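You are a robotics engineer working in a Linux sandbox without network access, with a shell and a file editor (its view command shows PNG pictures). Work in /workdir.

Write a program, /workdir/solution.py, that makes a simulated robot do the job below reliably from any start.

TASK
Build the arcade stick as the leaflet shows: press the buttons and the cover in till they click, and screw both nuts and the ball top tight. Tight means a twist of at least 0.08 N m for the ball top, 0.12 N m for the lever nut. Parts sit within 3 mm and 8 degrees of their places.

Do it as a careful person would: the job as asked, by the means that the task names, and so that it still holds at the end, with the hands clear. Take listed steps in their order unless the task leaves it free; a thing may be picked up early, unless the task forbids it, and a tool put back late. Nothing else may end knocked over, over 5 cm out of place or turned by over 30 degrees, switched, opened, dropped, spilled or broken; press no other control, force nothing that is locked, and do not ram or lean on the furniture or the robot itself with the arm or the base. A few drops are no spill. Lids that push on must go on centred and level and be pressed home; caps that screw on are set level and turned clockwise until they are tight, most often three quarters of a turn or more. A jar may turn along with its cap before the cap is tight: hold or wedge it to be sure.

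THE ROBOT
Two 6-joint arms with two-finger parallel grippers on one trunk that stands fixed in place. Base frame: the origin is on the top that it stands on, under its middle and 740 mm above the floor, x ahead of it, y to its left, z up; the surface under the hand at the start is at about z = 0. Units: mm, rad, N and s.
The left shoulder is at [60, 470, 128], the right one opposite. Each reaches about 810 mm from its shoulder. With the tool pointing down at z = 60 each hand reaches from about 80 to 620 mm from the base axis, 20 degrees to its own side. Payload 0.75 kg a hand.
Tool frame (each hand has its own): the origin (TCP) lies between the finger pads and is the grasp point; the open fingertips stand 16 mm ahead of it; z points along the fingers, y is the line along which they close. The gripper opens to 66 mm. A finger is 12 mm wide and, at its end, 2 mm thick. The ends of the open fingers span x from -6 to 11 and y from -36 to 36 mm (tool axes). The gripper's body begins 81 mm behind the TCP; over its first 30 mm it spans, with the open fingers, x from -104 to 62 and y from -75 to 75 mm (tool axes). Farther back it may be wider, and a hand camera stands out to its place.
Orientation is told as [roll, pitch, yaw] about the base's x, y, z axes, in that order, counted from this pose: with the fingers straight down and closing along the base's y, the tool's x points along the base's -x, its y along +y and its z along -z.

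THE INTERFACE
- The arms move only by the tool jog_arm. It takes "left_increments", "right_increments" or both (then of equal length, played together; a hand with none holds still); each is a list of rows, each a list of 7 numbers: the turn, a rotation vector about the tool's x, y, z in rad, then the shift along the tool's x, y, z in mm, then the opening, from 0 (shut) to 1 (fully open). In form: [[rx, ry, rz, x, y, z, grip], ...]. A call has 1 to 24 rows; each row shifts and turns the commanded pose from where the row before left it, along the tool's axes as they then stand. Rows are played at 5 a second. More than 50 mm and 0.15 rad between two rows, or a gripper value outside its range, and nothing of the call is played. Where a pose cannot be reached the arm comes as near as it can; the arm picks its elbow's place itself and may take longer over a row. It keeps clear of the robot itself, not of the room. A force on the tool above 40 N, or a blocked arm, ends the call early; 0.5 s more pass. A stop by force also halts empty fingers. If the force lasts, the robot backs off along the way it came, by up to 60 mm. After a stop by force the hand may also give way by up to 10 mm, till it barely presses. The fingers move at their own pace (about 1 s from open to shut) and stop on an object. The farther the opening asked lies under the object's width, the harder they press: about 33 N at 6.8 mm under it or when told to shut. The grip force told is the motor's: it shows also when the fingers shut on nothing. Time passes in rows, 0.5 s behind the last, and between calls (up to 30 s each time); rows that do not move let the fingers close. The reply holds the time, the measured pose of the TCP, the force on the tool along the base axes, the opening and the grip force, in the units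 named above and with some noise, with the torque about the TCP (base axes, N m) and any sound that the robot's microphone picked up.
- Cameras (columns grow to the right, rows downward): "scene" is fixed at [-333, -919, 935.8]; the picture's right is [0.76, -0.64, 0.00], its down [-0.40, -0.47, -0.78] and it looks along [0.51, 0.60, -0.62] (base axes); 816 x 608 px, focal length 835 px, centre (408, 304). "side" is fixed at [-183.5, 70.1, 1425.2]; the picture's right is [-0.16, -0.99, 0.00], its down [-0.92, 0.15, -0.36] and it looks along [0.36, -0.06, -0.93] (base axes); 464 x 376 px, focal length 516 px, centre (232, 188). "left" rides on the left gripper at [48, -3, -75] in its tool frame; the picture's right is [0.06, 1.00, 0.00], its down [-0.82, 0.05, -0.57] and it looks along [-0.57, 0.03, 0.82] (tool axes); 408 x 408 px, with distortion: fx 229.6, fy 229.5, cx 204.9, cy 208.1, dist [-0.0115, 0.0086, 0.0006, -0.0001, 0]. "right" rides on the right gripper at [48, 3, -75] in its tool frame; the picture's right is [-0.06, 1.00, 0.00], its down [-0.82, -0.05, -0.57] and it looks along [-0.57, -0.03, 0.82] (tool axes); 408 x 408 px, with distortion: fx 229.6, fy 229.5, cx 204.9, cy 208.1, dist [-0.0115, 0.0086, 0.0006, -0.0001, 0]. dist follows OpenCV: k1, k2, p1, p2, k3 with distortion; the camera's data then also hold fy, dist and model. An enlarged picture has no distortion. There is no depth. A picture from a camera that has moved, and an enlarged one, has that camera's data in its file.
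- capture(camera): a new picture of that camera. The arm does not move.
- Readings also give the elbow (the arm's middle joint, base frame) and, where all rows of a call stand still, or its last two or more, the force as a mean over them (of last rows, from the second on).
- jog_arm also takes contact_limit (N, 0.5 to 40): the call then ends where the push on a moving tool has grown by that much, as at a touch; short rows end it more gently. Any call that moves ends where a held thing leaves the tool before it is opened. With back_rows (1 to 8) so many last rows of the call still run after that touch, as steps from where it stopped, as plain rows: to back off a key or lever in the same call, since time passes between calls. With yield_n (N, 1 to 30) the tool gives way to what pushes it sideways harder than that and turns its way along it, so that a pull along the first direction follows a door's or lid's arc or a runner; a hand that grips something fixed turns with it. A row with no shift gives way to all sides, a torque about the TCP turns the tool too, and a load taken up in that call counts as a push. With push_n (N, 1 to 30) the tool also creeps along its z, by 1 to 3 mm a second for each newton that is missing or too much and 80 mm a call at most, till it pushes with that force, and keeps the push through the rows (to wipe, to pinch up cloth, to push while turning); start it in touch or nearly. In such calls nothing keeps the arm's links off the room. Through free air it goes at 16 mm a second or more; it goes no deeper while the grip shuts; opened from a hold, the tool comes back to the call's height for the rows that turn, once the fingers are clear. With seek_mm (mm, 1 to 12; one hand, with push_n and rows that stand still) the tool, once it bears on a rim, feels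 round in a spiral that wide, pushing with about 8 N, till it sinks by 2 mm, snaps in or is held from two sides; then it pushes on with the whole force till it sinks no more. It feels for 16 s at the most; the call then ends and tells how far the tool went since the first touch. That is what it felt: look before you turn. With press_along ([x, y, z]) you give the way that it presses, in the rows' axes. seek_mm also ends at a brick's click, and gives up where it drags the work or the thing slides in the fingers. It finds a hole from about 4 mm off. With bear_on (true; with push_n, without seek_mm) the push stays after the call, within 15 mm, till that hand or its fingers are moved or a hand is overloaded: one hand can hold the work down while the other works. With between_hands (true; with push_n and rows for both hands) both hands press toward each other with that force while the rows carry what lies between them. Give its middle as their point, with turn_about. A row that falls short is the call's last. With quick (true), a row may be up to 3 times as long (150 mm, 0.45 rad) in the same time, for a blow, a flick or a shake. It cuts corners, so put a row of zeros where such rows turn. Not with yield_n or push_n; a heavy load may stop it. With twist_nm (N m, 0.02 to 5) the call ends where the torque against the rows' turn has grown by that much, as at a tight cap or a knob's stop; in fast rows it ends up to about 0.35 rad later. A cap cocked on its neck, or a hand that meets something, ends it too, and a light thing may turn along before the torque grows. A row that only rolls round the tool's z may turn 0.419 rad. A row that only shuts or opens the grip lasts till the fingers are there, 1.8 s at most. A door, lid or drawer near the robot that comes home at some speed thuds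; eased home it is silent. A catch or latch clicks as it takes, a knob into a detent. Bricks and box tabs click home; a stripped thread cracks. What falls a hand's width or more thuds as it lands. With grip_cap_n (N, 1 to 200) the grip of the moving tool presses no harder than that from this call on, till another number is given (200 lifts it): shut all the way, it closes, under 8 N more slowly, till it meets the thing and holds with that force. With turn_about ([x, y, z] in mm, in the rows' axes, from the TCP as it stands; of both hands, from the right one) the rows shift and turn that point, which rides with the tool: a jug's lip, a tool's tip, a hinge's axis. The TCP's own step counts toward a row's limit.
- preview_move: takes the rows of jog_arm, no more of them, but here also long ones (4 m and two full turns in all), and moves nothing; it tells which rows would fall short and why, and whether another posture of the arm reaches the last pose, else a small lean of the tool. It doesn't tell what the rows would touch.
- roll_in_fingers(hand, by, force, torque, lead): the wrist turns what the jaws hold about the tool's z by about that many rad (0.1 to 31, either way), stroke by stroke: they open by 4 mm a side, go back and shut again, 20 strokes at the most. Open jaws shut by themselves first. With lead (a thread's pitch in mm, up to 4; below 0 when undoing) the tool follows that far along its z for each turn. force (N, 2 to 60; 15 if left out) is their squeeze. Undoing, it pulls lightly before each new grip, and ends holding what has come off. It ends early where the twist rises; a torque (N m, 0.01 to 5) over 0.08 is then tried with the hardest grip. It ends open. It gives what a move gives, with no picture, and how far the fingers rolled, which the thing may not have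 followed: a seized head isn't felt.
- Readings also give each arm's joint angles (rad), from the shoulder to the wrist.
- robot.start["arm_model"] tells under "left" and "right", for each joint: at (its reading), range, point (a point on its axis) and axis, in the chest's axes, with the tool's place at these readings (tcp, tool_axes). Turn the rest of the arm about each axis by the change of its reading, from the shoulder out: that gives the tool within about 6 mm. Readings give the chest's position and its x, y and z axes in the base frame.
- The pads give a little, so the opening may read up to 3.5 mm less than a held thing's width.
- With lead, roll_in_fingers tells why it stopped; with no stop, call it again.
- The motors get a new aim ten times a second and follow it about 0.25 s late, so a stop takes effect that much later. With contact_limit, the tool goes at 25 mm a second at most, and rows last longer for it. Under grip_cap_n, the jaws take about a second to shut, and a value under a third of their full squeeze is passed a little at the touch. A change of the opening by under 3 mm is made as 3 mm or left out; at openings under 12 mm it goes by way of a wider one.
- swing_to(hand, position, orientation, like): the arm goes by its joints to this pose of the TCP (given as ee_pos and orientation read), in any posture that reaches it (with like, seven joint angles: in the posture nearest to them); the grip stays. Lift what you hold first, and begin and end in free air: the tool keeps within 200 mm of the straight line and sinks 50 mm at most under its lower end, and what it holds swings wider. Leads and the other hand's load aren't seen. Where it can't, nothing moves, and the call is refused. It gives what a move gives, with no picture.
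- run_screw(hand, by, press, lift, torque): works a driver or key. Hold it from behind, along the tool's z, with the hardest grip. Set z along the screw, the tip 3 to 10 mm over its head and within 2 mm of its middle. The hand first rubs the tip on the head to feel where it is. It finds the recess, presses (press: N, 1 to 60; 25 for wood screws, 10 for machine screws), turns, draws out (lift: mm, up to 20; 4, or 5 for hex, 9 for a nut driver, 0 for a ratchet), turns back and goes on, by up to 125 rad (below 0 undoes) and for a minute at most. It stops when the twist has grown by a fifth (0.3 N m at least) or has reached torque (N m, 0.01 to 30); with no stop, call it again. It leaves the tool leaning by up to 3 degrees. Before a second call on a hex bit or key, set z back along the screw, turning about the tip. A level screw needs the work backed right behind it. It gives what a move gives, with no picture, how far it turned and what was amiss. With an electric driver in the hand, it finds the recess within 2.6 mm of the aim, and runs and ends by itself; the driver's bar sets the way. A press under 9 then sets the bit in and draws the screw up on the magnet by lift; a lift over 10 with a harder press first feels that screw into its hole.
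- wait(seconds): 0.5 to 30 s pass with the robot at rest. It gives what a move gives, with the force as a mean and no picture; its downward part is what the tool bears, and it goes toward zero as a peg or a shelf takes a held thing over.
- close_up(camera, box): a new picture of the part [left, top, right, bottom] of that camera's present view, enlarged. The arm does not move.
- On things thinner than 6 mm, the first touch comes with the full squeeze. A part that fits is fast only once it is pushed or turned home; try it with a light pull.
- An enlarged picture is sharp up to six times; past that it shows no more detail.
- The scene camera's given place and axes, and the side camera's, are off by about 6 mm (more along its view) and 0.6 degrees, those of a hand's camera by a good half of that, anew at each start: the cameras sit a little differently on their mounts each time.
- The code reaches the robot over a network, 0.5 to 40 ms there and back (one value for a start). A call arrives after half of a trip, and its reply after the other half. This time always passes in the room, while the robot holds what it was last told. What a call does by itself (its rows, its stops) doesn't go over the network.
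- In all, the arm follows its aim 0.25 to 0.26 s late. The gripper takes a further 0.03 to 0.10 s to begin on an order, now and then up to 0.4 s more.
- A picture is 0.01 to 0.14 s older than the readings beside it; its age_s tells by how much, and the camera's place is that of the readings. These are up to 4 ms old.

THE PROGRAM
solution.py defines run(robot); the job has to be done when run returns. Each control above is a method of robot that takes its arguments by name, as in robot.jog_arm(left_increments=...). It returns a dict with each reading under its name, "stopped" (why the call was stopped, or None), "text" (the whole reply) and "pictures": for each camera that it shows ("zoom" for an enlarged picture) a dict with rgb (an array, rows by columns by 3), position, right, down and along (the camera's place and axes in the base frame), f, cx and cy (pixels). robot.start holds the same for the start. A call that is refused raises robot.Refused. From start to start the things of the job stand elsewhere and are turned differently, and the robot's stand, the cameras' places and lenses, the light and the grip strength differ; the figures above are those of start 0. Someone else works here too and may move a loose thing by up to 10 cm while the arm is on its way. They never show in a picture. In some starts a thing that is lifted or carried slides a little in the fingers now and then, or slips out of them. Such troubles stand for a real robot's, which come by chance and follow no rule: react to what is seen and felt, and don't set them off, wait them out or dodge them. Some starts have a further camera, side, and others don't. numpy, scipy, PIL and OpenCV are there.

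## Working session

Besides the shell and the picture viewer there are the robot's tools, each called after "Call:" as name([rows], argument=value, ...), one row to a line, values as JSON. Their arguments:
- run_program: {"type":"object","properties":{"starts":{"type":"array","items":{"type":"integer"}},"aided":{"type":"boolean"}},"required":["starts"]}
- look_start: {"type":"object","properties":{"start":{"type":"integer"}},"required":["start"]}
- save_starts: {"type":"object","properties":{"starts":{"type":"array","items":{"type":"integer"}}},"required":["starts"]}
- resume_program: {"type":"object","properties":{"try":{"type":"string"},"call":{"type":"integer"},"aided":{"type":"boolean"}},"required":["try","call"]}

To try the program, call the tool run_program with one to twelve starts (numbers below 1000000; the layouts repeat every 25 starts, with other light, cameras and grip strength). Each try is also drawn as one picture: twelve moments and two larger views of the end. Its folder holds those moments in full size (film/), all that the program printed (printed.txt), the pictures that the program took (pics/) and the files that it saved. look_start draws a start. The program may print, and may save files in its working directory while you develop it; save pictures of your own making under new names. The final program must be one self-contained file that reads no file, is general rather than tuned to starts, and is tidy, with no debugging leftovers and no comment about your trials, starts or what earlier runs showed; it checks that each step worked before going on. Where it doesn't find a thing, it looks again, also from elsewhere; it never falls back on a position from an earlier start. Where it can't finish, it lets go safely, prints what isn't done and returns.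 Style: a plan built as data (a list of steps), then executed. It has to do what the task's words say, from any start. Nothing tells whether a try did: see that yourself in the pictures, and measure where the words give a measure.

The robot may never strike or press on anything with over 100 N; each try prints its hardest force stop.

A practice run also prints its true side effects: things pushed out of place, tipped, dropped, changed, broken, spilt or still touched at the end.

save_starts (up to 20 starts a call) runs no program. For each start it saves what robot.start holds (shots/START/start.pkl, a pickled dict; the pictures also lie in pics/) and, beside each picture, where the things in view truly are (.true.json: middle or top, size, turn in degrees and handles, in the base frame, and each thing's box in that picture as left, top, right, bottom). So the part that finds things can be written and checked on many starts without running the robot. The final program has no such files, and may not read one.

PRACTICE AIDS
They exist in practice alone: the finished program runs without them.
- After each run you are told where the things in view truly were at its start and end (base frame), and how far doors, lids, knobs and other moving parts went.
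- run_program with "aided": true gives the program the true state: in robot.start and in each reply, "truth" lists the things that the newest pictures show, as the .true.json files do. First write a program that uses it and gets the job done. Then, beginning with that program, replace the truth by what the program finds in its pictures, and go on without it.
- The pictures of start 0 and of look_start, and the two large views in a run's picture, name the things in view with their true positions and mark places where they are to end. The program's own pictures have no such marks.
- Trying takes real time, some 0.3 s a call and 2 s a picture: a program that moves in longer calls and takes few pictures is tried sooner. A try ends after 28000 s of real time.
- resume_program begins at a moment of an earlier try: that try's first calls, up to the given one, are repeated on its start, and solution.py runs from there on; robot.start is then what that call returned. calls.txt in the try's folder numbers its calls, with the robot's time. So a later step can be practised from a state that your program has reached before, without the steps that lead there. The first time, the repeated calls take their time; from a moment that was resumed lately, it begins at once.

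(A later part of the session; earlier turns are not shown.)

```bash
cd /workdir; cat src/c_parts.py
```

```text
# ---------------------------------------------------------------- the parts

TIP, PAD_MIDDLE = 16.0, 3.4     # where the fingers end along the tool's z, and their pads' middle along its x
LENGTHWISE, CROSSWISE = (0, np.pi), (np.pi / 2, -np.pi / 2)


@dataclass
class Grip:
    """A place where the fingers take a part."""
    width: float
    height: float
    depth: float            # how far the fingertips reach past it
    yaws: tuple = tuple(np.arange(0, 360, 15) * DEG)
    x: float = 0.0

    @property
    def pads(self):
        """The place in the tool's frame."""
        return np.array([PAD_MIDDLE, 0, TIP - self.depth])

    def tool(self, yaw, pitch=0.0, sway=0.0, side=0.0):
        """The tool's pose on the part; it comes from a side, which is 0 for the top, and leans from there."""
        rise = max(0.0, self.depth * (np.cos(pitch) - 1) + 5 * abs(np.sin(pitch)))
        frame = level(self.x, 0, self.height, yaw) @ twist((0, 0, 0, 0, -side, 0))
        return swung(frame @ tool_pose(UP * rise, 0, pitch) @ shift(*-self.pads), (sway, 0, 0), self.pads)

    def squared(self, in_hand):
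        """How a part sits in the tool's frame once the jaws have turned it square to themselves."""
        middle = np.array([self.x, 0, self.height])
        across = max(((-np.sin(yaw), np.cos(yaw), 0) for yaw in self.yaws), key=in_hand[1, :3].dot)
        return shift(0, -carry(in_hand, middle)[1], 0) @ swung(in_hand, turn_between(across, in_hand[1, :3]), middle)


@dataclass(eq=False)
class Form:
    """The shape of a part that stands on z = 0, and how the fingers take it."""
    solids: list
    marks: list             # flat outlines on the solids, such as the mouths of holes
    outline: list           # flat outlines at one height, by which the part is searched for
    face: list              # points that show its colour
    grip: Grip
    rescue: Grip            # for a part that has fallen over
    symmetry: float = 0.0   # the turn after which it looks the same; 0 where it is round

    @cached_property
    def radius(self):
        return length(self.outline[0].rim(0, 2)[:, :2]).max()

    @property
    def height(self):
        return max(solid.high for solid in self.solids)

    @property
    def cell(self):
        """The step in which it is searched for."""
        return float(np.clip(self.radius / 12, 1.0, 2.5))

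    @cached_property
    def skin(self):
        eyes = [(300, 0, 0), (0, 300, 0), (0, 0, 300)]
        return np.vstack([solid.edges(np.array(eye, float), 8)[:, :3] for solid in self.solids for eye in eyes])

    @cached_property
    def middle(self):
        return (self.skin.min(0) + self.skin.max(0)) / 2

    def edges(self, eye, step):
        return visible_edges(self, tuple(5 * np.round(eye / 5)), round(step, 1))


@lru_cache(256)
def visible_edges(form, eye, step):
    rows = np.vstack([shape.edges(np.array(eye), step) for shape in form.solids + form.marks])
    return rows[~hidden(form.solids, np.array(eye), rows[:, :3])]


@dataclass(eq=False)
class Kind:
    name: str
    form: Form
    count: int
    hue: tuple = (-180, 180)
    saturation: tuple = (0.0, 1.0)
    brightness: tuple = (0.0, 99.0)     # compared with the ground round it

    def has_colour(self, colour, ground):
        hue, saturation, _ = cv2.cvtColor(np.float32([[colour]]) / 255, cv2.COLOR_RGB2HSV)[0, 0]
        values = (wrap(hue, 360), saturation, colour.sum() / (ground.sum() + 1))
        return all(low <= value <= high for value, (low, high) in zip(values, (self.hue, self.saturation, self.brightness)))


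@dataclass(eq=False)
class Thing:
    kind: Kind
    pose: np.ndarray
    score: float = 1.0
    sharpness: float = 0.0  # pixels per mm in the picture that showed it
    standing: bool = True   # upright on the mat or on a tray
    grip: Grip = None       # by which a hand holds it

    @property
    def merit(self):
        return (self.score - 0.6) * min(self.sharpness, 2.0) ** 2

    @property
    def place(self):
        return self.pose[:3, 3]

    @property
    def middle(self):
        return carry(self.pose, self.kind.form.middle)

    def shades(self, place):
        """Whether a place lies under or over the part."""
        column = np.c_[np.tile(place[:2], (45, 1)), np.arange(0, 90, 2)]
        return distance_to(self.kind.form.solids, carry(inverse(self.pose), column)).min() < 4


def ring(diameter, z, x=0.0, y=0.0):
    return cylinder(diameter, z, z, x, y)


def spots(diameter, z):
    return ring(diameter, z).rim(z, diameter / 4)[:, :3]


def button(body):
    return Form([cylinder(body, 1.8, 17), cylinder(body + 4, 17, 21, bevel=1.1), cylinder(body - 4.6, 20, 25.3, bevel=0.75)],
                [ring(body - 3.7, 21)], [ring(body + 4, 19)], spots(body / 2, 25), Grip(body + 4, 18.5, 5.5), Grip(body + 4, 18, 4.5))


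LARGE, SMALL = button(29.7), button(23.7)
NUT = Kind("nut",
           Form([cylinder(15, 0, 3), cylinder(19.95, 3, 12, bevel=0.78)], [ring(6.5, 12), ring(6.5, 0)],
                [ring(19.4, 11.5), ring(6.5, 11.5)], spots(13, 12), Grip(20, 8, 3.5), Grip(20, 6, 3)), 2, (22, 65), (0.3, 1))
SLEEVE = Kind("sleeve",
              Form([cylinder(13.2, 0, 32, bevel=0.63)], [ring(9.6, 32), ring(9.6, 0)], [ring(11.5, 32)],
                   np.r_[spots(11.4, 32), spots(11.4, 28), spots(11.4, 24)], Grip(13, 24, 7), Grip(13, 6, 4)), 1, (5, 35), (0.3, 1))
DISC = Kind("dust disc",
            Form([cylinder(37.8, 0, 2.4), cylinder(22, 3.5, 9)], [ring(14, 9), ring(14, 0)], [ring(37.8, 2)],
                 np.r_[spots(30, 2.4), spots(18, 9)], Grip(22, 6.5, 2.5), Grip(37.8, 1.2, 4)),
            1, saturation=(0, 0.45), brightness=(0, 0.95))
BALL = Kind("ball top", Form([Sphere(17.4, 16.6)], [], [ring(35.5, 16.6)], spots(18, 31), Grip(35, 16.6, 8), Grip(35, 16.6, 8)),
            1, (-15, 14), (0.45, 1))
BOARD = Kind("encoder board",
             Form([Prism(73.9, 41.9, 1.1, 2.7, 2.3), Prism(16.1, 18, 2.7, 14.3, 0.5), Prism(5.1, 30, 2.7, 7.9, 0.1, 31),
                   Prism(5.1, 30, 2.7, 7.9, 0.1, -31)], [],
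                  [Prism(74, 42, 5, 5, 2), Prism(5, 30, 5, 5, 0.1, 31), Prism(5, 30, 5, 5, 0.1, -31)],
                  [(x, y, 2.7) for x in (-20, -10, 10, 20) for y in (-16, 16)],
                  Grip(16, 10, 4.5, CROSSWISE), Grip(42, 1.9, 5, LENGTHWISE), np.pi), 1, (110, 175), (0.15, 1))
COVER = Kind("cover",
             Form([Prism(81.5, 49.5, 7, 11, 3.2, bevel=1.05), Prism(74.6, 42, 0, 7, 1)], [], [Prism(81.5, 49.5, 10, 10, 3)],
                  spots(36, 11), Grip(50, 8.5, 4, LENGTHWISE), Grip(42, 3, 3, LENGTHWISE, 18), np.pi), 1, (5, 35), (0.25, 1))
LEVER = Kind("lever unit",
             Form([Prism(54.5, 101.9, 27.3, 29.3, 6), Prism(55.8, 55.8, 0, 27.3, 1), cylinder(9, 29.3, 61.2, bevel=1.4),
                   cylinder(6.1, 61.2, 69.3, bevel=1)], [ring(7.2, z, 0, y) for z in (27.3, 29.3) for y in (40, -40)],
                  [Prism(54.5, 102, 29, 29, 6), ring(7.2, 29, 0, 40), ring(7.2, 29, 0, -40)],
                  spots(44, 29.3), Grip(9, 50, 9), Grip(55.8, 14, 6, LENGTHWISE + CROSSWISE), np.pi), 1, saturation=(0, 0.35))
WHITE = Kind("white button", SMALL, 3, saturation=(0, 0.3), brightness=(1.1, 99))
RED = Kind("red button", LARGE, 2, (-15, 14), (0.3, 1))
YELLOW = Kind("yellow button", LARGE, 2, (35, 70), (0.25, 1))
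GREEN = Kind("green button", LARGE, 2, (105, 160), (0.3, 1))
BLUE = Kind("blue button", LARGE, 2, (-165, -115), (0.3, 1))
KINDS = [BOARD, COVER, WHITE, RED, YELLOW, GREEN, BLUE, LEVER, NUT, SLEEVE, DISC, BALL]


def in_frame(frame, bodies):
    """Bodies, which are pairs of a pose and solids, as seen from a frame."""
    return [(inverse(frame) @ place, solids) for place, solids in bodies]


def showing_edges(view, form, seen, covers):
    """The edges of a part that the picture can show; covers are in the camera's frame."""
    into = inverse(seen)
    rows = form.edges(into[:3, 3], max(0.7, 1.5 * seen[2, 3] / view.focal[0], form.radius / 25))
    rows = rows[view.shows(carry(seen, rows[:, :3]))]
    return with_contrast(unhidden(rows, into[:3, 3], in_frame(seen, covers)))


def fit_form(view, form, prior, sigma, reach, covers=(), start=None):
    """Fits a part, searching this many mm round where it is expected."""
    scale = view.focal[0] / prior[2, 3]
    finest = max(1.2, 0.55 * scale)
    return fit_edges(view, lambda seen: showing_edges(view, form, seen, covers), prior, sigma,
                     np.geomspace(max(reach * scale, finest), finest, 6), start)


def search_form(view, form, prior, sigma, span, covers=(), start=None):
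    """Fits a part from each shift, up to a span, that lays its rims on edges: they are easily taken for one another."""
    start = prior if start is None else start
    pixels, normals = edge_pixels(view, showing_edges(view, form, start, covers), start)
    shifts = np.dstack(np.meshgrid(*[np.linspace(-span, span, int(span / 0.15) + 1)] * 2))
    moved = (pixels + shifts[:, :, None] * view.focal / start[2, 3]).reshape(shifts.size // 2, -1, 2)
    change = length(view.sample(view.tones, moved + normals / 2) - view.sample(view.tones, moved - normals / 2))
    score = np.float32(change / (change + 0.05)).sum(1).reshape(shifts.shape[:2])
    peaks = score == cv2.dilate(score, np.ones((3, 3)))
    starts = [start] + [shift(x, y, 0) @ start for x, y in shifts[peaks][np.argsort(-score[peaks])[:4]]]
    fits = [fit_form(view, form, prior, sigma, 0.9, covers, start) for start in starts]
    return max(fits, key=lambda fit: fit.share - 0.015 * length((fit.seen - prior)[:3, 3]))


def weigh(form, seen, prior, doubt, axes=None):
    """Weighs a fitted pose, whose distance rests on the part's size alone, against an expected one.

    doubt is the spread of the expected pose along the axes of a frame, or else along its own.
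    """
    axes = (prior if axes is None else axes)[:3, :3]
    middle, expected = (carry(matrix, UP * form.outline[0].high) for matrix in (seen, prior))
    noise = 0.1 ** 2 * np.eye(3) + np.outer(middle, middle) * (0.003 + 0.1 / form.radius) ** 2
    doubt = axes @ np.diag(np.square(doubt)) @ axes.T
    return shift(*noise @ np.linalg.solve(doubt + noise, expected - middle)) @ seen


def direction_field(view, seen, xs, ys):
    """The direction of the picture's edges on a plane, as the cosine and sine of twice their angle."""
    pixels, known = flatten(view, seen, xs, ys)
    cell = (xs[1] - xs[0]) * view.focal[0] / abs(inverse(seen)[2, 3])
    tones = view.sample(cv2.GaussianBlur(view.tones, (0, 0), max(0.3, 0.4 * cell)), pixels)
    dx, dy = (cv2.Sobel(tones, cv2.CV_32F, k, 1 - k, scale=1 / 8) for k in (1, 0))
    weight = known / ((dx * dx + dy * dy).sum(2) + (0.03 * min(cell, 1.0)) ** 2)
    return (dx * dx - dy * dy).sum(2) * weight, 2 * (dx * dy).sum(2) * weight


def correlate(fields, cells, tangents):
    """How well edges, given in cells round a middle, run along a direction field wherever that middle is put."""
    half = int(np.abs(cells).max()) + 2
    i, j = np.round(cells + half).astype(int).T
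    score = 0
    for image, wave in zip(fields, (np.cos, np.sin)):
        kernel = np.zeros((2 * half + 1, 2 * half + 1), np.float32)
        np.add.at(kernel, (j, i), -wave(2 * np.arctan2(tangents[:, 1], tangents[:, 0])) / len(cells))
        score = score + cv2.filter2D(image, -1, kernel, borderType=cv2.BORDER_CONSTANT)
    return score


def match_outline(view, form, area):
    """Poses on the bench, within an area (least and greatest x and y), where a form's outline shows."""
    xs, ys = np.arange(area[0], area[2], form.cell), np.arange(area[1], area[3], form.cell)
    fields = direction_field(view, inverse(view.pose) @ shift(0, 0, form.outline[0].high + 2), xs, ys)
    rows = np.vstack([shape.rim(0, 0.5) for shape in form.outline])
    yaws = np.arange(0, form.symmetry, 5 * DEG) if form.symmetry else [0.0]
    scores = [correlate(fields, *(rows[:, k:k + 3] @ turn(UP * yaw)[:2].T / form.cell for k in (0, 3))) for yaw in yaws]
    best, span = np.max(scores, axis=0), int(form.radius / form.cell) + 2
    peaks = np.argwhere((best > 0.45) & (best == cv2.dilate(best, np.ones((span, span)))))
    return [level(xs[i], ys[j], 0, yaws[np.argmax([score[j, i] for score in scores])]) for j, i in peaks]


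def colours_of(view, form, seen):
    """The colour of a part's face and that of the ground round it."""
    around = form.outline[0].rim(0, 4)
    around = around[:, :3] + 8 * np.cross(around[:, 3:], UP) + UP * form.outline[0].high
    return [np.median(view.sample(view.rgb, view.pixels(carry(seen, points))), axis=0) for points in (form.face, around)]


def edge_score(view, rows, seen):
    """How well the picture's edges run along a model's, from -1 to 1."""
    rows = rows[view.shows(carry(seen, rows[:, :3]))]
    if len(rows) < 6:
        return 0.0
    pixels, normals = edge_pixels(view, rows, seen)
    across, with_ = (((view.sample(view.tones, pixels + way / 2) - view.sample(view.tones, pixels - way / 2)) ** 2).sum(1)
                     for way in (normals, normals[:, ::-1] * (-1, 1)))
    return float(np.mean((across - with_) / (across + with_ + 0.03 ** 2)))


def likeness(view, form, seen, in_view):
    """How much the picture shows a form at a pose; 0 where too little of it is in view."""
    eye = inverse(seen)[:3, 3]
    rows = form.edges(eye, 1.5)
    if view.shows(carry(seen, rows[:, :3])).mean() < in_view:
        return 0.0
    return edge_score(view, rows, seen)


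def judge(view, kind, seen, in_view):
    """How sure it is that a part of this kind shows at a pose."""
    if not kind.has_colour(*colours_of(view, kind.form, seen)):
        return 0.0
    score = likeness(view, kind.form, seen, in_view)
    # A red button has nearly the outline of the ball: it wins where the rim of its plunger shows.
    if kind is RED:
        return min(score, 0.2 + edge_score(view, LARGE.solids[-1].rim(LARGE.height, 1.5), seen))
    return min(score, 0.73) if kind is BALL else score


def detect(view, kinds, area, in_view=0.9):
    """The parts of these kinds that stand in an area of the bench."""
    found, into = [], inverse(view.pose)
    xs, ys = np.arange(area[0], area[2] + 9, 10), np.arange(area[1], area[3] + 9, 10)
    rows, columns = np.nonzero(flatten(view, into @ shift(0, 0, 15), xs, ys)[1])
    if len(rows) < 9:
        return found
    area = xs[columns.min()] - 10, ys[rows.min()] - 10, xs[columns.max()] + 10, ys[rows.max()] + 10
    for form in dict.fromkeys(kind.form for kind in kinds):
        alike = [kind for kind in kinds if kind.form is form]
        for rough in match_outline(view, form, area):
            seen = into @ rough @ shift(0, 0, 2)
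            if any(kind.has_colour(*colours_of(view, form, seen)) for kind in alike):
                spin = 3 * DEG if form.symmetry else 1e-4
                seen = fit_form(view, form, seen, (4, 4, 1.5, 0.3 * DEG, 0.3 * DEG, spin), 2.5).seen
                found += [Thing(kind, view.pose @ seen, judge(view, kind, seen, in_view), view.focal[0] / seen[2, 3])
                          for kind in alike]
    return [thing for thing in found if thing.score > 0.62]


# ---------------------------------------------------------------- parts that have fallen

def resemblance(tones, wanted):
    """How near colours are to that of a part, from 0 to 1; strong colours may fade or be shaded."""
    vivid = length(wanted[1:])
    return np.exp(-length((tones - wanted) / (0.45 + 0.15 * vivid, 0.45 + 0.25 * vivid, 0.25 + 0.25 * vivid)) ** 2)


def colour_patches(view, wanted, size):
    """Directions, in the camera's frame, of patches of a colour and a size in pixels; the plainest first."""
    alike = np.float32(resemblance(view.tones, wanted))
    alike *= 1 - cv2.dilate(1 - view.free, np.ones((5, 5)))
    patch = cv2.GaussianBlur(alike, (0, 0), size / 2) - cv2.GaussianBlur(alike, (0, 0), 1.5 * size)
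    peaks = np.argwhere((patch > 0.08) & (patch == cv2.dilate(patch, np.ones((int(2 * size),) * 2))))
    peaks = peaks[np.argsort(-patch[tuple(peaks.T)])]
    return np.c_[(peaks[:, ::-1] - view.centre) / view.focal, np.ones(len(peaks))]


def attitudes(form):
    """Ways in which a part may lie, as poses with its middle at the origin."""
    axes = np.eye(3)[[1, 0]] if form.symmetry else np.eye(3)[[1]]
    tilted = [] if form is BALL.form else list(product(axes, (25, 50, 80, 100, 130, 155), range(0, 360, 15)))
    flat = list(product(axes[:1], (0, 180) if tilted else (0,), range(0, 180, 10) if form.symmetry else (0,)))
    return [level(0, 0, 0, yaw * DEG) @ pose(turn(axis * tilt * DEG), (0, 0, 0)) @ shift(*-form.middle)
            for axis, tilt, yaw in flat + tilted]


def match_attitudes(view, form, poses, place):
    """For each way to lie near a place: how well the picture shows it, and the ray on which its middle is then."""
    into = inverse(view.pose) @ shift(*place)
    span, extent = 14 + 0.3 * form.radius, length(form.skin - form.middle).max()
    cells = form.cell * np.arange(-int((span + 1.2 * extent) / form.cell), int((span + 1.2 * extent) / form.cell) + 1)
    fields = direction_field(view, shift(*into[:3, 3]), cells, cells)
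    near = np.hypot(*np.meshgrid(cells, cells)) < span
    found = []
    for seen in (into @ lying for lying in poses):
        rows = form.edges(inverse(seen)[:3, 3], form.cell)
        pixels, normals = edge_pixels(view, rows, seen)
        flat = (pixels - view.pixels(into[:3, 3])) * into[2, 3] / view.focal / form.cell
        _, score, _, (i, j) = cv2.minMaxLoc(correlate(fields, flat, normals[:, ::-1] * (-1, 1)) * near)
        found.append((score, view.pose[:3, :3] @ unit(into[:3, 3] + (cells[i], cells[j], 0))))
    return found


def meeting(views, rays):
    """The point nearest to a ray of each camera."""
    across = [np.eye(3) - np.outer(ray, ray) for ray in rays]
    return np.linalg.solve(sum(across), sum(matrix @ view.pose[:3, 3] for matrix, view in zip(across, views)))


def fit_together(views, form, rough, bodies):
    """Fits a part in several pictures at once; gives how much of its edges they bear out, their share, and its pose."""
    lean = 1e-4 if form is BALL.form else 12 * DEG
    sigma = 4, 4, 4, lean, lean, lean if form.symmetry else 1e-4
    for reach in (1.5 * form.cell + 1, 1.5, 0.8):
        fits = [fit_form(view, form, inverse(view.pose) @ rough, sigma, reach, in_frame(view.pose, bodies)) for view in views]
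        scales = [fit.certainty(0.4, 0.4 * DEG, 2.0) for fit in fits]
        changes = [scale @ twist_of(inverse(rough) @ view.pose @ fit.seen) for scale, view, fit in zip(scales, views, fits)]
        rough = rough @ twist(np.linalg.lstsq(np.vstack(scales), np.concatenate(changes), rcond=None)[0])
    fits = [fit_form(view, form, inverse(view.pose) @ rough, (0.3, 0.3, 0.3, 1e-3, 1e-3, 1e-3), 0.5, in_frame(view.pose, bodies))
            for view in views]
    scores = [edge_score(view, showing_edges(view, form, fit.seen, in_frame(view.pose, bodies)), fit.seen) for view, fit in zip(views, fits)]
    sizes = [fit.tried for fit in fits]
    return np.dot(np.subtract(scores, 0.35), sizes), np.dot(scores, sizes) / (sum(sizes) + 20), rough


def locate(views, form, place, bodies):
    """The pose of a part that lies anyhow near a place, with how well the pictures show it."""
    poses = attitudes(form)
    matches = list(zip(*[match_attitudes(view, form, poses, place) for view in views]))
    ranks = np.argsort([-sum(score for score, _ in match) for match in matches])
    chosen = [k for way in (-1, 0, 1) for k in [k for k in ranks if round(0.8 * poses[k][2, 2]) == way][:3]]
    fits = [fit_together(views, form, shift(*meeting(views, [ray for _, ray in matches[k]])) @ poses[k], bodies) for k in chosen]
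    note("  located", [(int(a), round(b, 2), int(tilt_of(c) / DEG)) for a, b, c in fits])
    return max(fits, key=lambda fit: fit[0])[1:]
```

```bash
cd /workdir; cat src/d_hand.py
```

```text
# ---------------------------------------------------------------- arms

LIVE_JOINTS = [0, 1, 3, 4, 5, 6]
JOINT_MARGINS = np.array([0.06, 0.06, 0.25, 0.06, 0.06, 0.06])
JOINT_STIFFNESS = 1000 * np.array([43, 265, 227, 10, 37, 10])
ELBOW_ROOM = 500.0
SHORT_MOVE = 0.012
ROLL_STEP = 0.41
FULL_OPENING = 66.0
FOCAL, PICTURE_SIZE = 230.0, 408
FINGER = np.array([[13.3, 13.54, -10], [8.4, 1.52, TIP], [8.4, 0, TIP], [-1.5, -0.11, 15.8], [-12.7, 3.0, -15]])
FINGER_SHADOW = np.array([[20.4, 40, -42], [13.4, 13.6, -10], [8.4, 1.6, TIP], [8.4, 0, TIP], [-1.6, -0.1, TIP],
                          [-27.6, 7, -57], [-16.6, 40, -57]])
CAMERA_MOUNTS = {side: pose(turn((0, 0, k * 3.43 * DEG)) @ turn((0, -35.08 * DEG, 0)) @ turn((0, 0, 90 * DEG)), (47.9, k * 2.85, z))
                 for side, k, z in (("left", -1, -75.1), ("right", 1, -73.6))}


def finger(outline, width, side):
    return (outline + (0, width / 2, 0)) * (1, side, 1)


def eased(rows):
    """Shares of a move, row by row, that start and end it gently."""
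    speeds = np.convolve(np.ones(max(int(rows + 1), 3)), (1, 2, 1))
    return np.cumsum(speeds) / speeds.sum()


def rows_through(poses, jaws):
    return [[*np.roll(twist_of(inverse(a) @ b), 3).tolist(), jaws] for a, b in zip(poses, poses[1:])]


def roll(angle, opening):
    """Rows that roll the tool clockwise."""
    count = max(1, int(np.ceil(abs(angle) / ROLL_STEP - 0.01)))
    return [[0, 0, float(angle) / count, 0, 0, 0, opening / FULL_OPENING]] * count


def box_skin(box, step):
    low, high = ((box.x + k * box.wide / 2, box.y + k * box.deep / 2, z) for k, z in ((-1, box.low), (1, box.high)))
    grid = np.stack(np.meshgrid(*[np.linspace(a, b, int((b - a) / step) + 2) for a, b in zip(low, high)]), -1).reshape(-1, 3)
    return grid[((grid == low) | (grid == high)).any(1)]


GRIPPER_BODY = [Prism(62, 152, -102, -73, x=-3), Prism(42, 44, -97, -73, x=41), Prism(78, 54, -137, -95, x=-73),
                Prism(70, 60, -220, -137, x=-5)]
BODY_SKIN = np.vstack([box_skin(box, 22) for box in GRIPPER_BODY])
FINGER_CUTS = (TIP, 12, 8, 3, -3, -10, -20, -32, -45, -58, -72)


def finger_cut(z):
    """A finger's least and greatest x at a height, and how far its two faces stand from the pad's end."""
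    return (np.interp(z, (-50, -15, TIP), (-26, -12.7, -1.5)), np.interp(z, (-50, -10, TIP), (27, 13.3, 8.4)),
            0.1 * (TIP - z), np.interp(z, (-45, -10, TIP), (29, 13.5, 1.5)))


@lru_cache(64)
def gripper_skin(width):
    """Points on the gripper, in the tool's frame, with the room that each is to keep."""
    rows = []
    for z in FINGER_CUTS:
        back, front, inner, outer = finger_cut(z)
        rows += [(x, k * (width / 2 + y), z, 0.04 * (TIP - z)) for k in (-1, 1) for y in (inner, outer)
                 for x in np.linspace(back, front, 5)]
    return np.vstack([rows, np.c_[BODY_SKIN, np.full(len(BODY_SKIN), 7.0)]])


def gripper_solids(width):
    solids = list(GRIPPER_BODY)
    for high, low in zip(FINGER_CUTS, FINGER_CUTS[1:]):
        back, front, inner, outer = finger_cut((high + low) / 2)
        solids += [Prism(front - back, outer - inner, low, high, 0, (back + front) / 2, k * (width + inner + outer) / 2)
                   for k in (-1, 1)]
    return solids


class Chain:
    """The kinematics of an arm as its motors read it."""

    def __init__(self, model, chest):
        self.at = np.array(model["at"])[LIVE_JOINTS]
        self.limits = np.array(model["range"])[LIVE_JOINTS]
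        self.points = carry(chest, model["point"])[LIVE_JOINTS]
        self.axes = unit(np.array(model["axis"])[LIVE_JOINTS] @ chest[:3, :3].T)
        self.tool = chest @ from_axes(model["tool_axes"], model["tcp"])
        self.shoulder = self.points[1]

    def frames(self, joints):
        """The tool's pose, and a point on the axis of each joint with that axis."""
        rotation, origin = np.eye(3), np.zeros(3)
        points, axes = [], []
        for point, axis, angle in zip(self.points, self.axes, joints - self.at):
            points.append(rotation @ point + origin)
            axes.append(rotation @ axis)
            rotation = rotation @ turn(axis * angle)
            origin = points[-1] - rotation @ point
        return pose(rotation, origin) @ self.tool, np.array(points), np.array(axes)

    def forward(self, joints):
        return self.frames(joints)[0]

    def jacobian(self, joints):
        tool, points, axes = self.frames(joints)
        return tool, np.vstack([np.cross(axes, tool[:3, 3] - points).T, axes.T])

    def bearing(self, position):
        return np.arctan2(*(position - self.shoulder)[1::-1])

    def solve(self, goal, seed=None):
        """The joint angles for a pose, or None where the arm does not reach it."""
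        if seed is None:
            seed = self.at.copy()
            seed[0] += self.axes[0, 2] * wrap(self.bearing(goal[:3, 3]) - self.bearing(self.tool[:3, 3]))
            tool, _, axes = self.frames(seed)
            seed[5] = wrap(seed[5] + axes[5, 2] * wrap(yaw_of(goal) - yaw_of(tool)))
        joints = np.array(seed, float)
        scale = np.array([1, 1, 1, 200, 200, 200.0])
        for _ in range(30):
            tool, slope = self.jacobian(joints)
            miss = scale * np.r_[goal[:3, 3] - tool[:3, 3], turn_of(goal[:3, :3] @ tool[:3, :3].T)]
            if length(miss) < 0.003:
                return joints
            slope = slope * scale[:, None]
            step = np.linalg.solve(slope.T @ slope + np.eye(6), slope.T @ miss)
            joints += step * min(1, 0.4 / np.abs(step).max())
        return None

    def load(self, joints):
        """How heavily the arm's weight bears on the shoulder."""
        _, points, axes = self.frames(joints)
        outward = np.cross(axes[1], UP)
        return (0.75 * (points[2] - points[1]) + 1.35 * (points[4] - points[1])) @ outward / 300


class Hand:
    """An arm with its gripper and camera.  Poses are true ones, as far as the calibration tells."""

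    ERROR_SPREAD = np.r_[np.array([1, 1, 1.5, 3, 3, 3]) * DEG, 2, 2, 2, 0.3 * DEG, 0.3 * DEG, 0.01 * DEG,
                         4, 4, 4, np.full(3, 0.4 * DEG), 0.1 * DEG]

    def __init__(self, robot, side):
        start = robot.start
        self.robot, self.side, self.sign = robot, side, 1 if side == "left" else -1
        self.chain = Chain(start["arm_model"][side], from_axes(start["chest axes"], start["chest position"]))
        self.snaps = 0
        self.read(start)
        self.told_mount = CAMERA_MOUNTS[side]
        self.errors = np.zeros(len(self.ERROR_SPREAD))
        self.command, self.anchored = self.chain.forward(self.joints), False
        self.jaws = 1.0
        self.way = np.zeros(6, int)
        self.learnt = np.zeros((5, 6))
        self.held = None

    # what the readings mean

    def read(self, reply):
        self.reply = reply
        told = pose(Rotation.from_euler("xyz", self.reading("orientation")).as_matrix() @ DOWN, self.reading("ee_pos"))
        rough = np.array(self.reading("joint angles"))[LIVE_JOINTS]
        fine = self.chain.solve(told, rough)
        self.joints = rough if fine is None else fine
        self.width = self.reading("width")
        self.snaps += any(line.startswith("heard") and "snap" in line for line in reply.get("text", "").splitlines())
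        return reply

    def reading(self, name):
        return self.reply[f"{self.side}_{name}"]

    def holds(self, grip):
        return -4.5 < self.width - grip.width < 0.5 and self.jaws == 0

    def empty(self):
        return self.width < 3 or self.jaws > 0

    def bears(self):
        """Whether the tool bears down on something."""
        return self.reading("force")[2] > 10

    def bias(self, joints):
        return self.errors[:6] + np.eye(6)[1] * self.errors[18] * self.chain.load(joints)

    @property
    def base(self):
        foot = shift(*self.chain.shoulder)
        return foot @ twist(self.errors[6:12]) @ inverse(foot)

    @property
    def mount(self):
        return self.told_mount @ twist(self.errors[12:18])

    def pose_at(self, joints):
        return self.base @ self.chain.forward(joints + self.bias(joints))

    @property
    def pose(self):
        return self.pose_at(self.joints)

    def joints_for(self, goal, seed=None):
        true = self.chain.solve(inverse(self.base) @ goal, None if seed is None else seed + self.errors[:6])
        return None if true is None else true - self.bias(true)

    def allows(self, joints):
        """Whether a posture keeps off the joints' stops, the wrist bent, and the elbow off the room beside the bench."""
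        low, high = self.chain.limits.T
        return bool((joints > low + JOINT_MARGINS).all() and (joints < high - 0.06).all() and joints[4] > 0.35
                    and abs(self.chain.frames(joints)[1][2, 1]) < ELBOW_ROOM)

    def reach(self, goal, seed=None):
        joints = self.joints_for(goal, seed)
        return joints if joints is not None and self.allows(joints) else None

    def reach_tilted(self, goal):
        """A posture for a pose that is far from pointing down."""
        swing, joints = turn_between(goal[:3, 2], -UP), None
        for share in np.linspace(1, 0, 2 + int(2 * length(swing))):
            joints = self.reach(pose(turn(share * swing) @ goal[:3, :3], goal[:3, 3]), joints)
            if joints is None:
                break
        return joints

    def permits(self, postures):
        """Whether the robot's guard against itself lets the arm go through these postures, with a little to spare."""
        place = self.chain.forward(postures[-1])[:3, 3]
        inward = min((self.chain.shoulder - place)[:2], -place[:2], key=length)
        if length(inward) > 270:
            return True
        way = self.route(postures[0])
        poses = [self.chain.forward(joints) for joints in way[::len(way) // 16 + 1]]
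        poses += [shift(*5 * unit(inward), 0) @ self.chain.forward(joints) for joints in postures]
        text = self.robot.preview_move(**{self.side + "_increments": rows_through([self.command] + poses, 1.0)})["text"]
        return all(int(row) <= len(poses) - len(postures) for row in re.findall(r"\d+", text.split("(")[0]))

    def reach_near(self, goal):
        """A posture for a pose that may give way toward the middle of the arm's range."""
        outward = (goal[:3, 3] - self.chain.shoulder) * (1, 1, 0)
        way = unit(outward) * np.sign(400 - length(outward))
        for distance in range(0, 200, 15):
            joints = self.reach(shift(*way * distance) @ goal)
            if joints is not None:
                return joints
        return None

    def skin(self, postures, width, load=None):
        """Points on the arm, its gripper and its load in these postures, with the room that each is to keep."""
        on_tool = gripper_skin(width)
        if load is not None:
            points = carry(load.pose, load.kind.form.skin)
            on_tool = np.vstack([on_tool, np.c_[points, np.zeros(len(points))]])
        rows = []
        for joints in postures:
            tool, points, _ = self.chain.frames(joints + self.bias(joints))
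            forearm = np.linspace(points[4], points[2], 8)
            rows += [np.c_[carry(self.base @ tool, on_tool[:, :3]), on_tool[:, 3]], np.c_[forearm, np.full(8, 45.0)]]
        rows = np.vstack(rows)
        return rows[:, :3], rows[:, 3]

    def bodies(self, joints):
        """The gripper and the forearm in a posture, as obstacles for the other hand."""
        _, points, _ = self.chain.frames(joints)
        forearm = pose(turn(turn_between(UP, points[2] - points[4])), points[4])
        return [(self.pose_at(joints), gripper_solids(self.width)), (forearm, [cylinder(90, -30, 320)])]

    # seeing

    def look_at(self, place, radius):
        """An enlarged picture of what lies within a radius of a place."""
        point = carry(inverse(self.pose @ self.mount), place)
        half = int(np.clip(radius * FOCAL * length(point) / point[2] ** 2, 34, PICTURE_SIZE / 2))
        left, top = np.clip(FOCAL * point[:2] / point[2] + PICTURE_SIZE / 2 - half, 0, PICTURE_SIZE - 2 * half).astype(int).tolist()
        return self.look([left, top, left + 2 * half, top + 2 * half])

    def look(self, box=None):
        if box is None:
            return self.view_of(self.robot.capture(camera=self.side)["pictures"][self.side])
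        return self.view_of(self.robot.close_up(camera=self.side, box=box)["pictures"]["zoom"])

    def view_of(self, picture):
        view = View(picture)
        joints = self.chain.solve(view.told @ inverse(self.told_mount), self.joints)
        view.joints = self.joints = self.joints if joints is None else joints
        view.pose = self.pose @ self.mount
        margin = (1.0 if self.errors.any() else 7.0) * view.focal[0] / 100
        for side in (-1, 1):
            view.cover(carry(inverse(self.mount), finger(FINGER_SHADOW, self.width, side)), margin)
        view.free[:2] = view.free[-2:] = view.free[:, :2] = view.free[:, -2:] = 0
        return view

    def find_fingers(self, view):
        """Fits the outline of the open fingers, which tells how the camera sits on the gripper."""
        rows = []
        for side in (-1, 1):
            corners = finger(FINGER, self.width, side)[::side]
            rows += [stroke(a, b, 0.7) for a, b in zip(corners, corners[1:])]
        rows = with_contrast(np.vstack(rows), LIGHTER)
        bare = copy(view)
        bare.free = np.ones_like(view.free)
        prior, sigma = inverse(self.told_mount), (4, 4, 4, 0.5 * DEG, 0.5 * DEG, 0.5 * DEG)
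        fits = [fit_edges(bare, lambda seen: rows[bare.shows(carry(seen, rows[:, :3]))], prior, sigma,
                          (12, 8, 5, 3, 2, 1.5), prior @ shift(x, y, 0)) for x in (-5, 0, 5) for y in (-5, 0, 5)]
        return max(fits, key=lambda fit: fit.matched)

    # moving

    def lag(self, joints, way):
        """How far each joint stays from its command; way is +-2 after a long move, +-1 after a short one, else 0."""
        load = self.chain.load(joints)
        sag = np.array([0, 5 + 8 * load, 5, 0, 1.5, 0])
        friction = np.array([2.7, 7.5 + 4.8 * abs(load), 9, 3.5, 4.5, 4.3])
        learnt = np.where(way, self.learnt[way, range(6)], self.learnt[[-2, 2]].mean(0))
        return (sag - np.sign(way) * friction) / 1000 + learnt

    def anchor(self):
        """Gives the arm a command that is known, without moving it; only in free air."""
        self.way = np.zeros(6, int)
        command = self.chain.forward(self.joints - self.lag(self.joints, self.way))
        self.read(self.robot.swing_to(hand=self.side, position=command[:3, 3].tolist(), like=self.reading("joint angles"),
                                      orientation=Rotation.from_matrix(command[:3, :3] @ DOWN).as_euler("xyz").tolist()))
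        self.command, self.anchored = command, True

    def jog(self, rows, **options):
        """Plays rows; tells whether a rise of the twist ended them."""
        stopped = self.read(self.robot.jog_arm(**{self.side + "_increments": rows}, **options))["stopped"]
        for row in rows:
            self.command, self.jaws = self.command @ pose(turn(row[:3]), row[3:6]), float(row[6])
        if stopped or "out of reach" in self.reply["text"]:
            self.command, self.anchored = self.chain.forward(self.joints), False
        if self.held and self.empty():
            raise Trouble(f"the {self.held.kind.name} has slipped out")
        if stopped and "torque grew" not in stopped:
            raise Trouble(stopped)
        return bool(stopped)

    def send(self, commands):
        """Plays commanded joint angles, a row each."""
        poses = [self.command]
        for joints in commands:
            start = poses[-1]
            step = twist_of(inverse(start) @ self.chain.forward(joints))
            count = int(max(length(step[:3]) / 48, length(step[3:]) / 0.145)) + 1
            poses += [start @ twist(step * k / count) for k in range(1, count + 1)]
        rows = rows_through(poses, self.jaws)
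        for first in range(0, len(rows), 24):
            self.jog(rows[first:first + 24])

    def follow(self, path):
        """Leads the joints through a path of readings, making up for their sag and friction."""
        path = np.array([self.joints] + list(path))
        commands, size = [], 1 + (np.ptp(path, axis=0) > SHORT_MOVE)
        for k, joints in enumerate(path):
            change = path[min(k + 2, len(path) - 1)] - path[max(k - 2, 0)]
            self.way = np.where(np.abs(change) > 0.0007, np.where(change > 0, size, -size), self.way if k else 0)
            commands.append(joints - self.lag(joints, self.way))
        self.send(commands)

    def route(self, goal, start=None, pace=35.0):
        """Joint angles on the way to goal joint angles, along an arc round the shoulder."""
        start = self.joints if start is None else start
        ends = np.array([self.chain.forward(joints)[:3, 3] for joints in (start, goal)])
        bearings = np.unwrap([self.chain.bearing(end) for end in ends])
        radii = length((ends - self.chain.shoulder)[:, :2])
        size = max(length(ends[1] - ends[0]) / pace, np.abs(goal - start).max() / 0.11)
        path = []
        for t in eased(size)[:-1]:
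            seed = start + t * (goal - start)
            bearing, radius, z = (a + t * (b - a) for a, b in (bearings, radii, ends[:, 2]))
            x, y = self.chain.shoulder[:2] + radius * np.array([np.cos(bearing), np.sin(bearing)])
            joints = self.chain.solve(pose(self.chain.forward(seed)[:3, :3], (x, y, z)), seed)
            path.append(seed if joints is None else joints)
        return path + [goal]

    def line(self, goal, pace, start=None):
        """Joint angles on the straight way to a pose."""
        path = [self.joints if start is None else start]
        here = self.pose_at(path[0])
        step = twist_of(inverse(here) @ goal)
        for t in eased(max(length(step[:3]) / pace, length(step[3:]) / 0.1)):
            path.append(self.joints_for(here @ twist(step * t), path[-1]))
            if path[-1] is None:
                raise Trouble(f"the {self.side} hand cannot reach there")
        return path[1:]

    def go(self, path):
        """Follows a path through free air, and corrects the lag of the joints by how far they miss its end."""
        start = self.joints
        self.follow(path)
        if not self.anchored and not self.bears():
            self.anchor()
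            self.follow(self.route(path[-1]))
        elif not self.bears():
            self.learnt[self.way, range(6)] += 0.3 * np.clip(self.joints - path[-1], -0.008, 0.008)
            note("lag", self.side, self.way, 1000 * (self.joints - path[-1]), 1000 * (path[-1] - start), 1000 * self.learnt[self.way, range(6)])

    def rise(self, height, pace=14.0):
        self.follow(self.line(raised(self.pose, height), pace))

    def miss(self, goal):
        return self.pose[:3, 3] - goal[:3, 3]

    def settle(self, goal, tolerance, pace=12.0, weights=(1, 1, 0.4)):
        """Goes straight to a pose and makes up for what the joints' friction leaves."""
        for _ in range(4):
            self.go(self.line(goal, pace))
            if length(self.miss(goal) * weights) < tolerance or self.bears():
                break

    def push(self, start, end):
        """Bears straight down on what the tool touches, with a force that grows from start to end."""
        joints = self.joints
        per_newton = -self.chain.jacobian(joints)[1][2] / JOINT_STIFFNESS
        self.way = np.where(per_newton > 0, 2, -2) * (np.abs(per_newton) > 1e-4)
        hold = joints - self.lag(joints, self.way)
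        self.send([hold + force * per_newton for force in np.linspace(start, end, 4)])

    def strokes(self, stroke, place):
        """Takes hold at a place and turns clockwise, in as many strokes as go into a call.

        Gives the angle turned, or None where the twist rose.
        """
        opening = self.jaws * FULL_OPENING
        nudge = np.clip(0.6 * carry(inverse(self.pose), place), -2, 2)
        forth = roll(0, 0) + roll(stroke, 0)
        again = roll(0, opening) + roll(-stroke, opening) + forth
        count = (23 - len(forth)) // len(again)
        if self.jog([[0, 0, 0, *nudge.tolist(), self.jaws]] + forth + again * count, twist_nm=0.08):
            self.relax()
            return None
        return (count + 1) * stroke

    def wind_back(self, wrist, opening):
        """Lets go, and rolls back to an angle of the wrist."""
        self.jog(roll(0, opening) + roll(self.joints[5] - wrist, opening))

    def tighten(self, goal):
        """Takes hold and turns on in small steps; tells whether the twist reached a goal."""
        self.set_opening(0)
        step = 0.04
        for _ in range(24):
            self.jog(roll(step / 2, 0) * 2)
            lacking = goal - self.reading("wrist_torque")[2]
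            note("twist", goal - lacking, self.width, self.pose[:3, 3], self.reading("force"))
            if lacking < 0:
                return True
            step = np.clip(0.4 * lacking, 0.02, 0.1)
        return False

    def relax(self):
        """Takes the make-up for friction out of the command, so that the arm does not creep on."""
        self.way = np.zeros(6, int)
        self.send([self.joints - self.lag(self.joints, self.way)])

    def set_opening(self, width, **options):
        self.jaws = float(np.clip(width / FULL_OPENING, 0, 1))
        self.jog([[0, 0, 0, 0, 0, 0, self.jaws]], **options)


def calibrate(hands, fingers, sightings, case):
    """Finds the arms' errors and the case's pose that best explain the sightings of both."""
    finger_roots = [fingers[hand].certainty(0.1, 0.1 * DEG, 1.0) for hand in hands]
    case_roots = [fit.certainty(0.35, 0.1 * DEG, 1.5) for _, _, fit in sightings]
    size = len(Hand.ERROR_SPREAD)

    def apply(values):
        for k, hand in enumerate(hands):
            hand.errors = values[3 + k * size:3 + (k + 1) * size] * Hand.ERROR_SPREAD
        return case @ level(10 * values[0], 10 * values[1], 0, 3 * DEG * values[2])

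    def misses(values):
        placed = apply(values)
        rows = [values[:3] / 5, values[3:]]
        rows += [scale @ twist_of(inverse(fingers[hand].seen) @ inverse(hand.mount))
                 for hand, scale in zip(hands, finger_roots)]
        for (hand, joints, fit), scale in zip(sightings, case_roots):
            miss = scale @ twist_of(inverse(hand.pose_at(joints) @ hand.mount @ fit.seen) @ placed)
            rows.append(miss / (1 + miss @ miss / 100) ** 0.25)
        return np.concatenate(rows)

    first = np.concatenate([np.zeros(3)] + [hand.errors / Hand.ERROR_SPREAD for hand in hands])
    return apply(least_squares(misses, first, method="lm", xtol=1e-4, ftol=1e-4).x)
```

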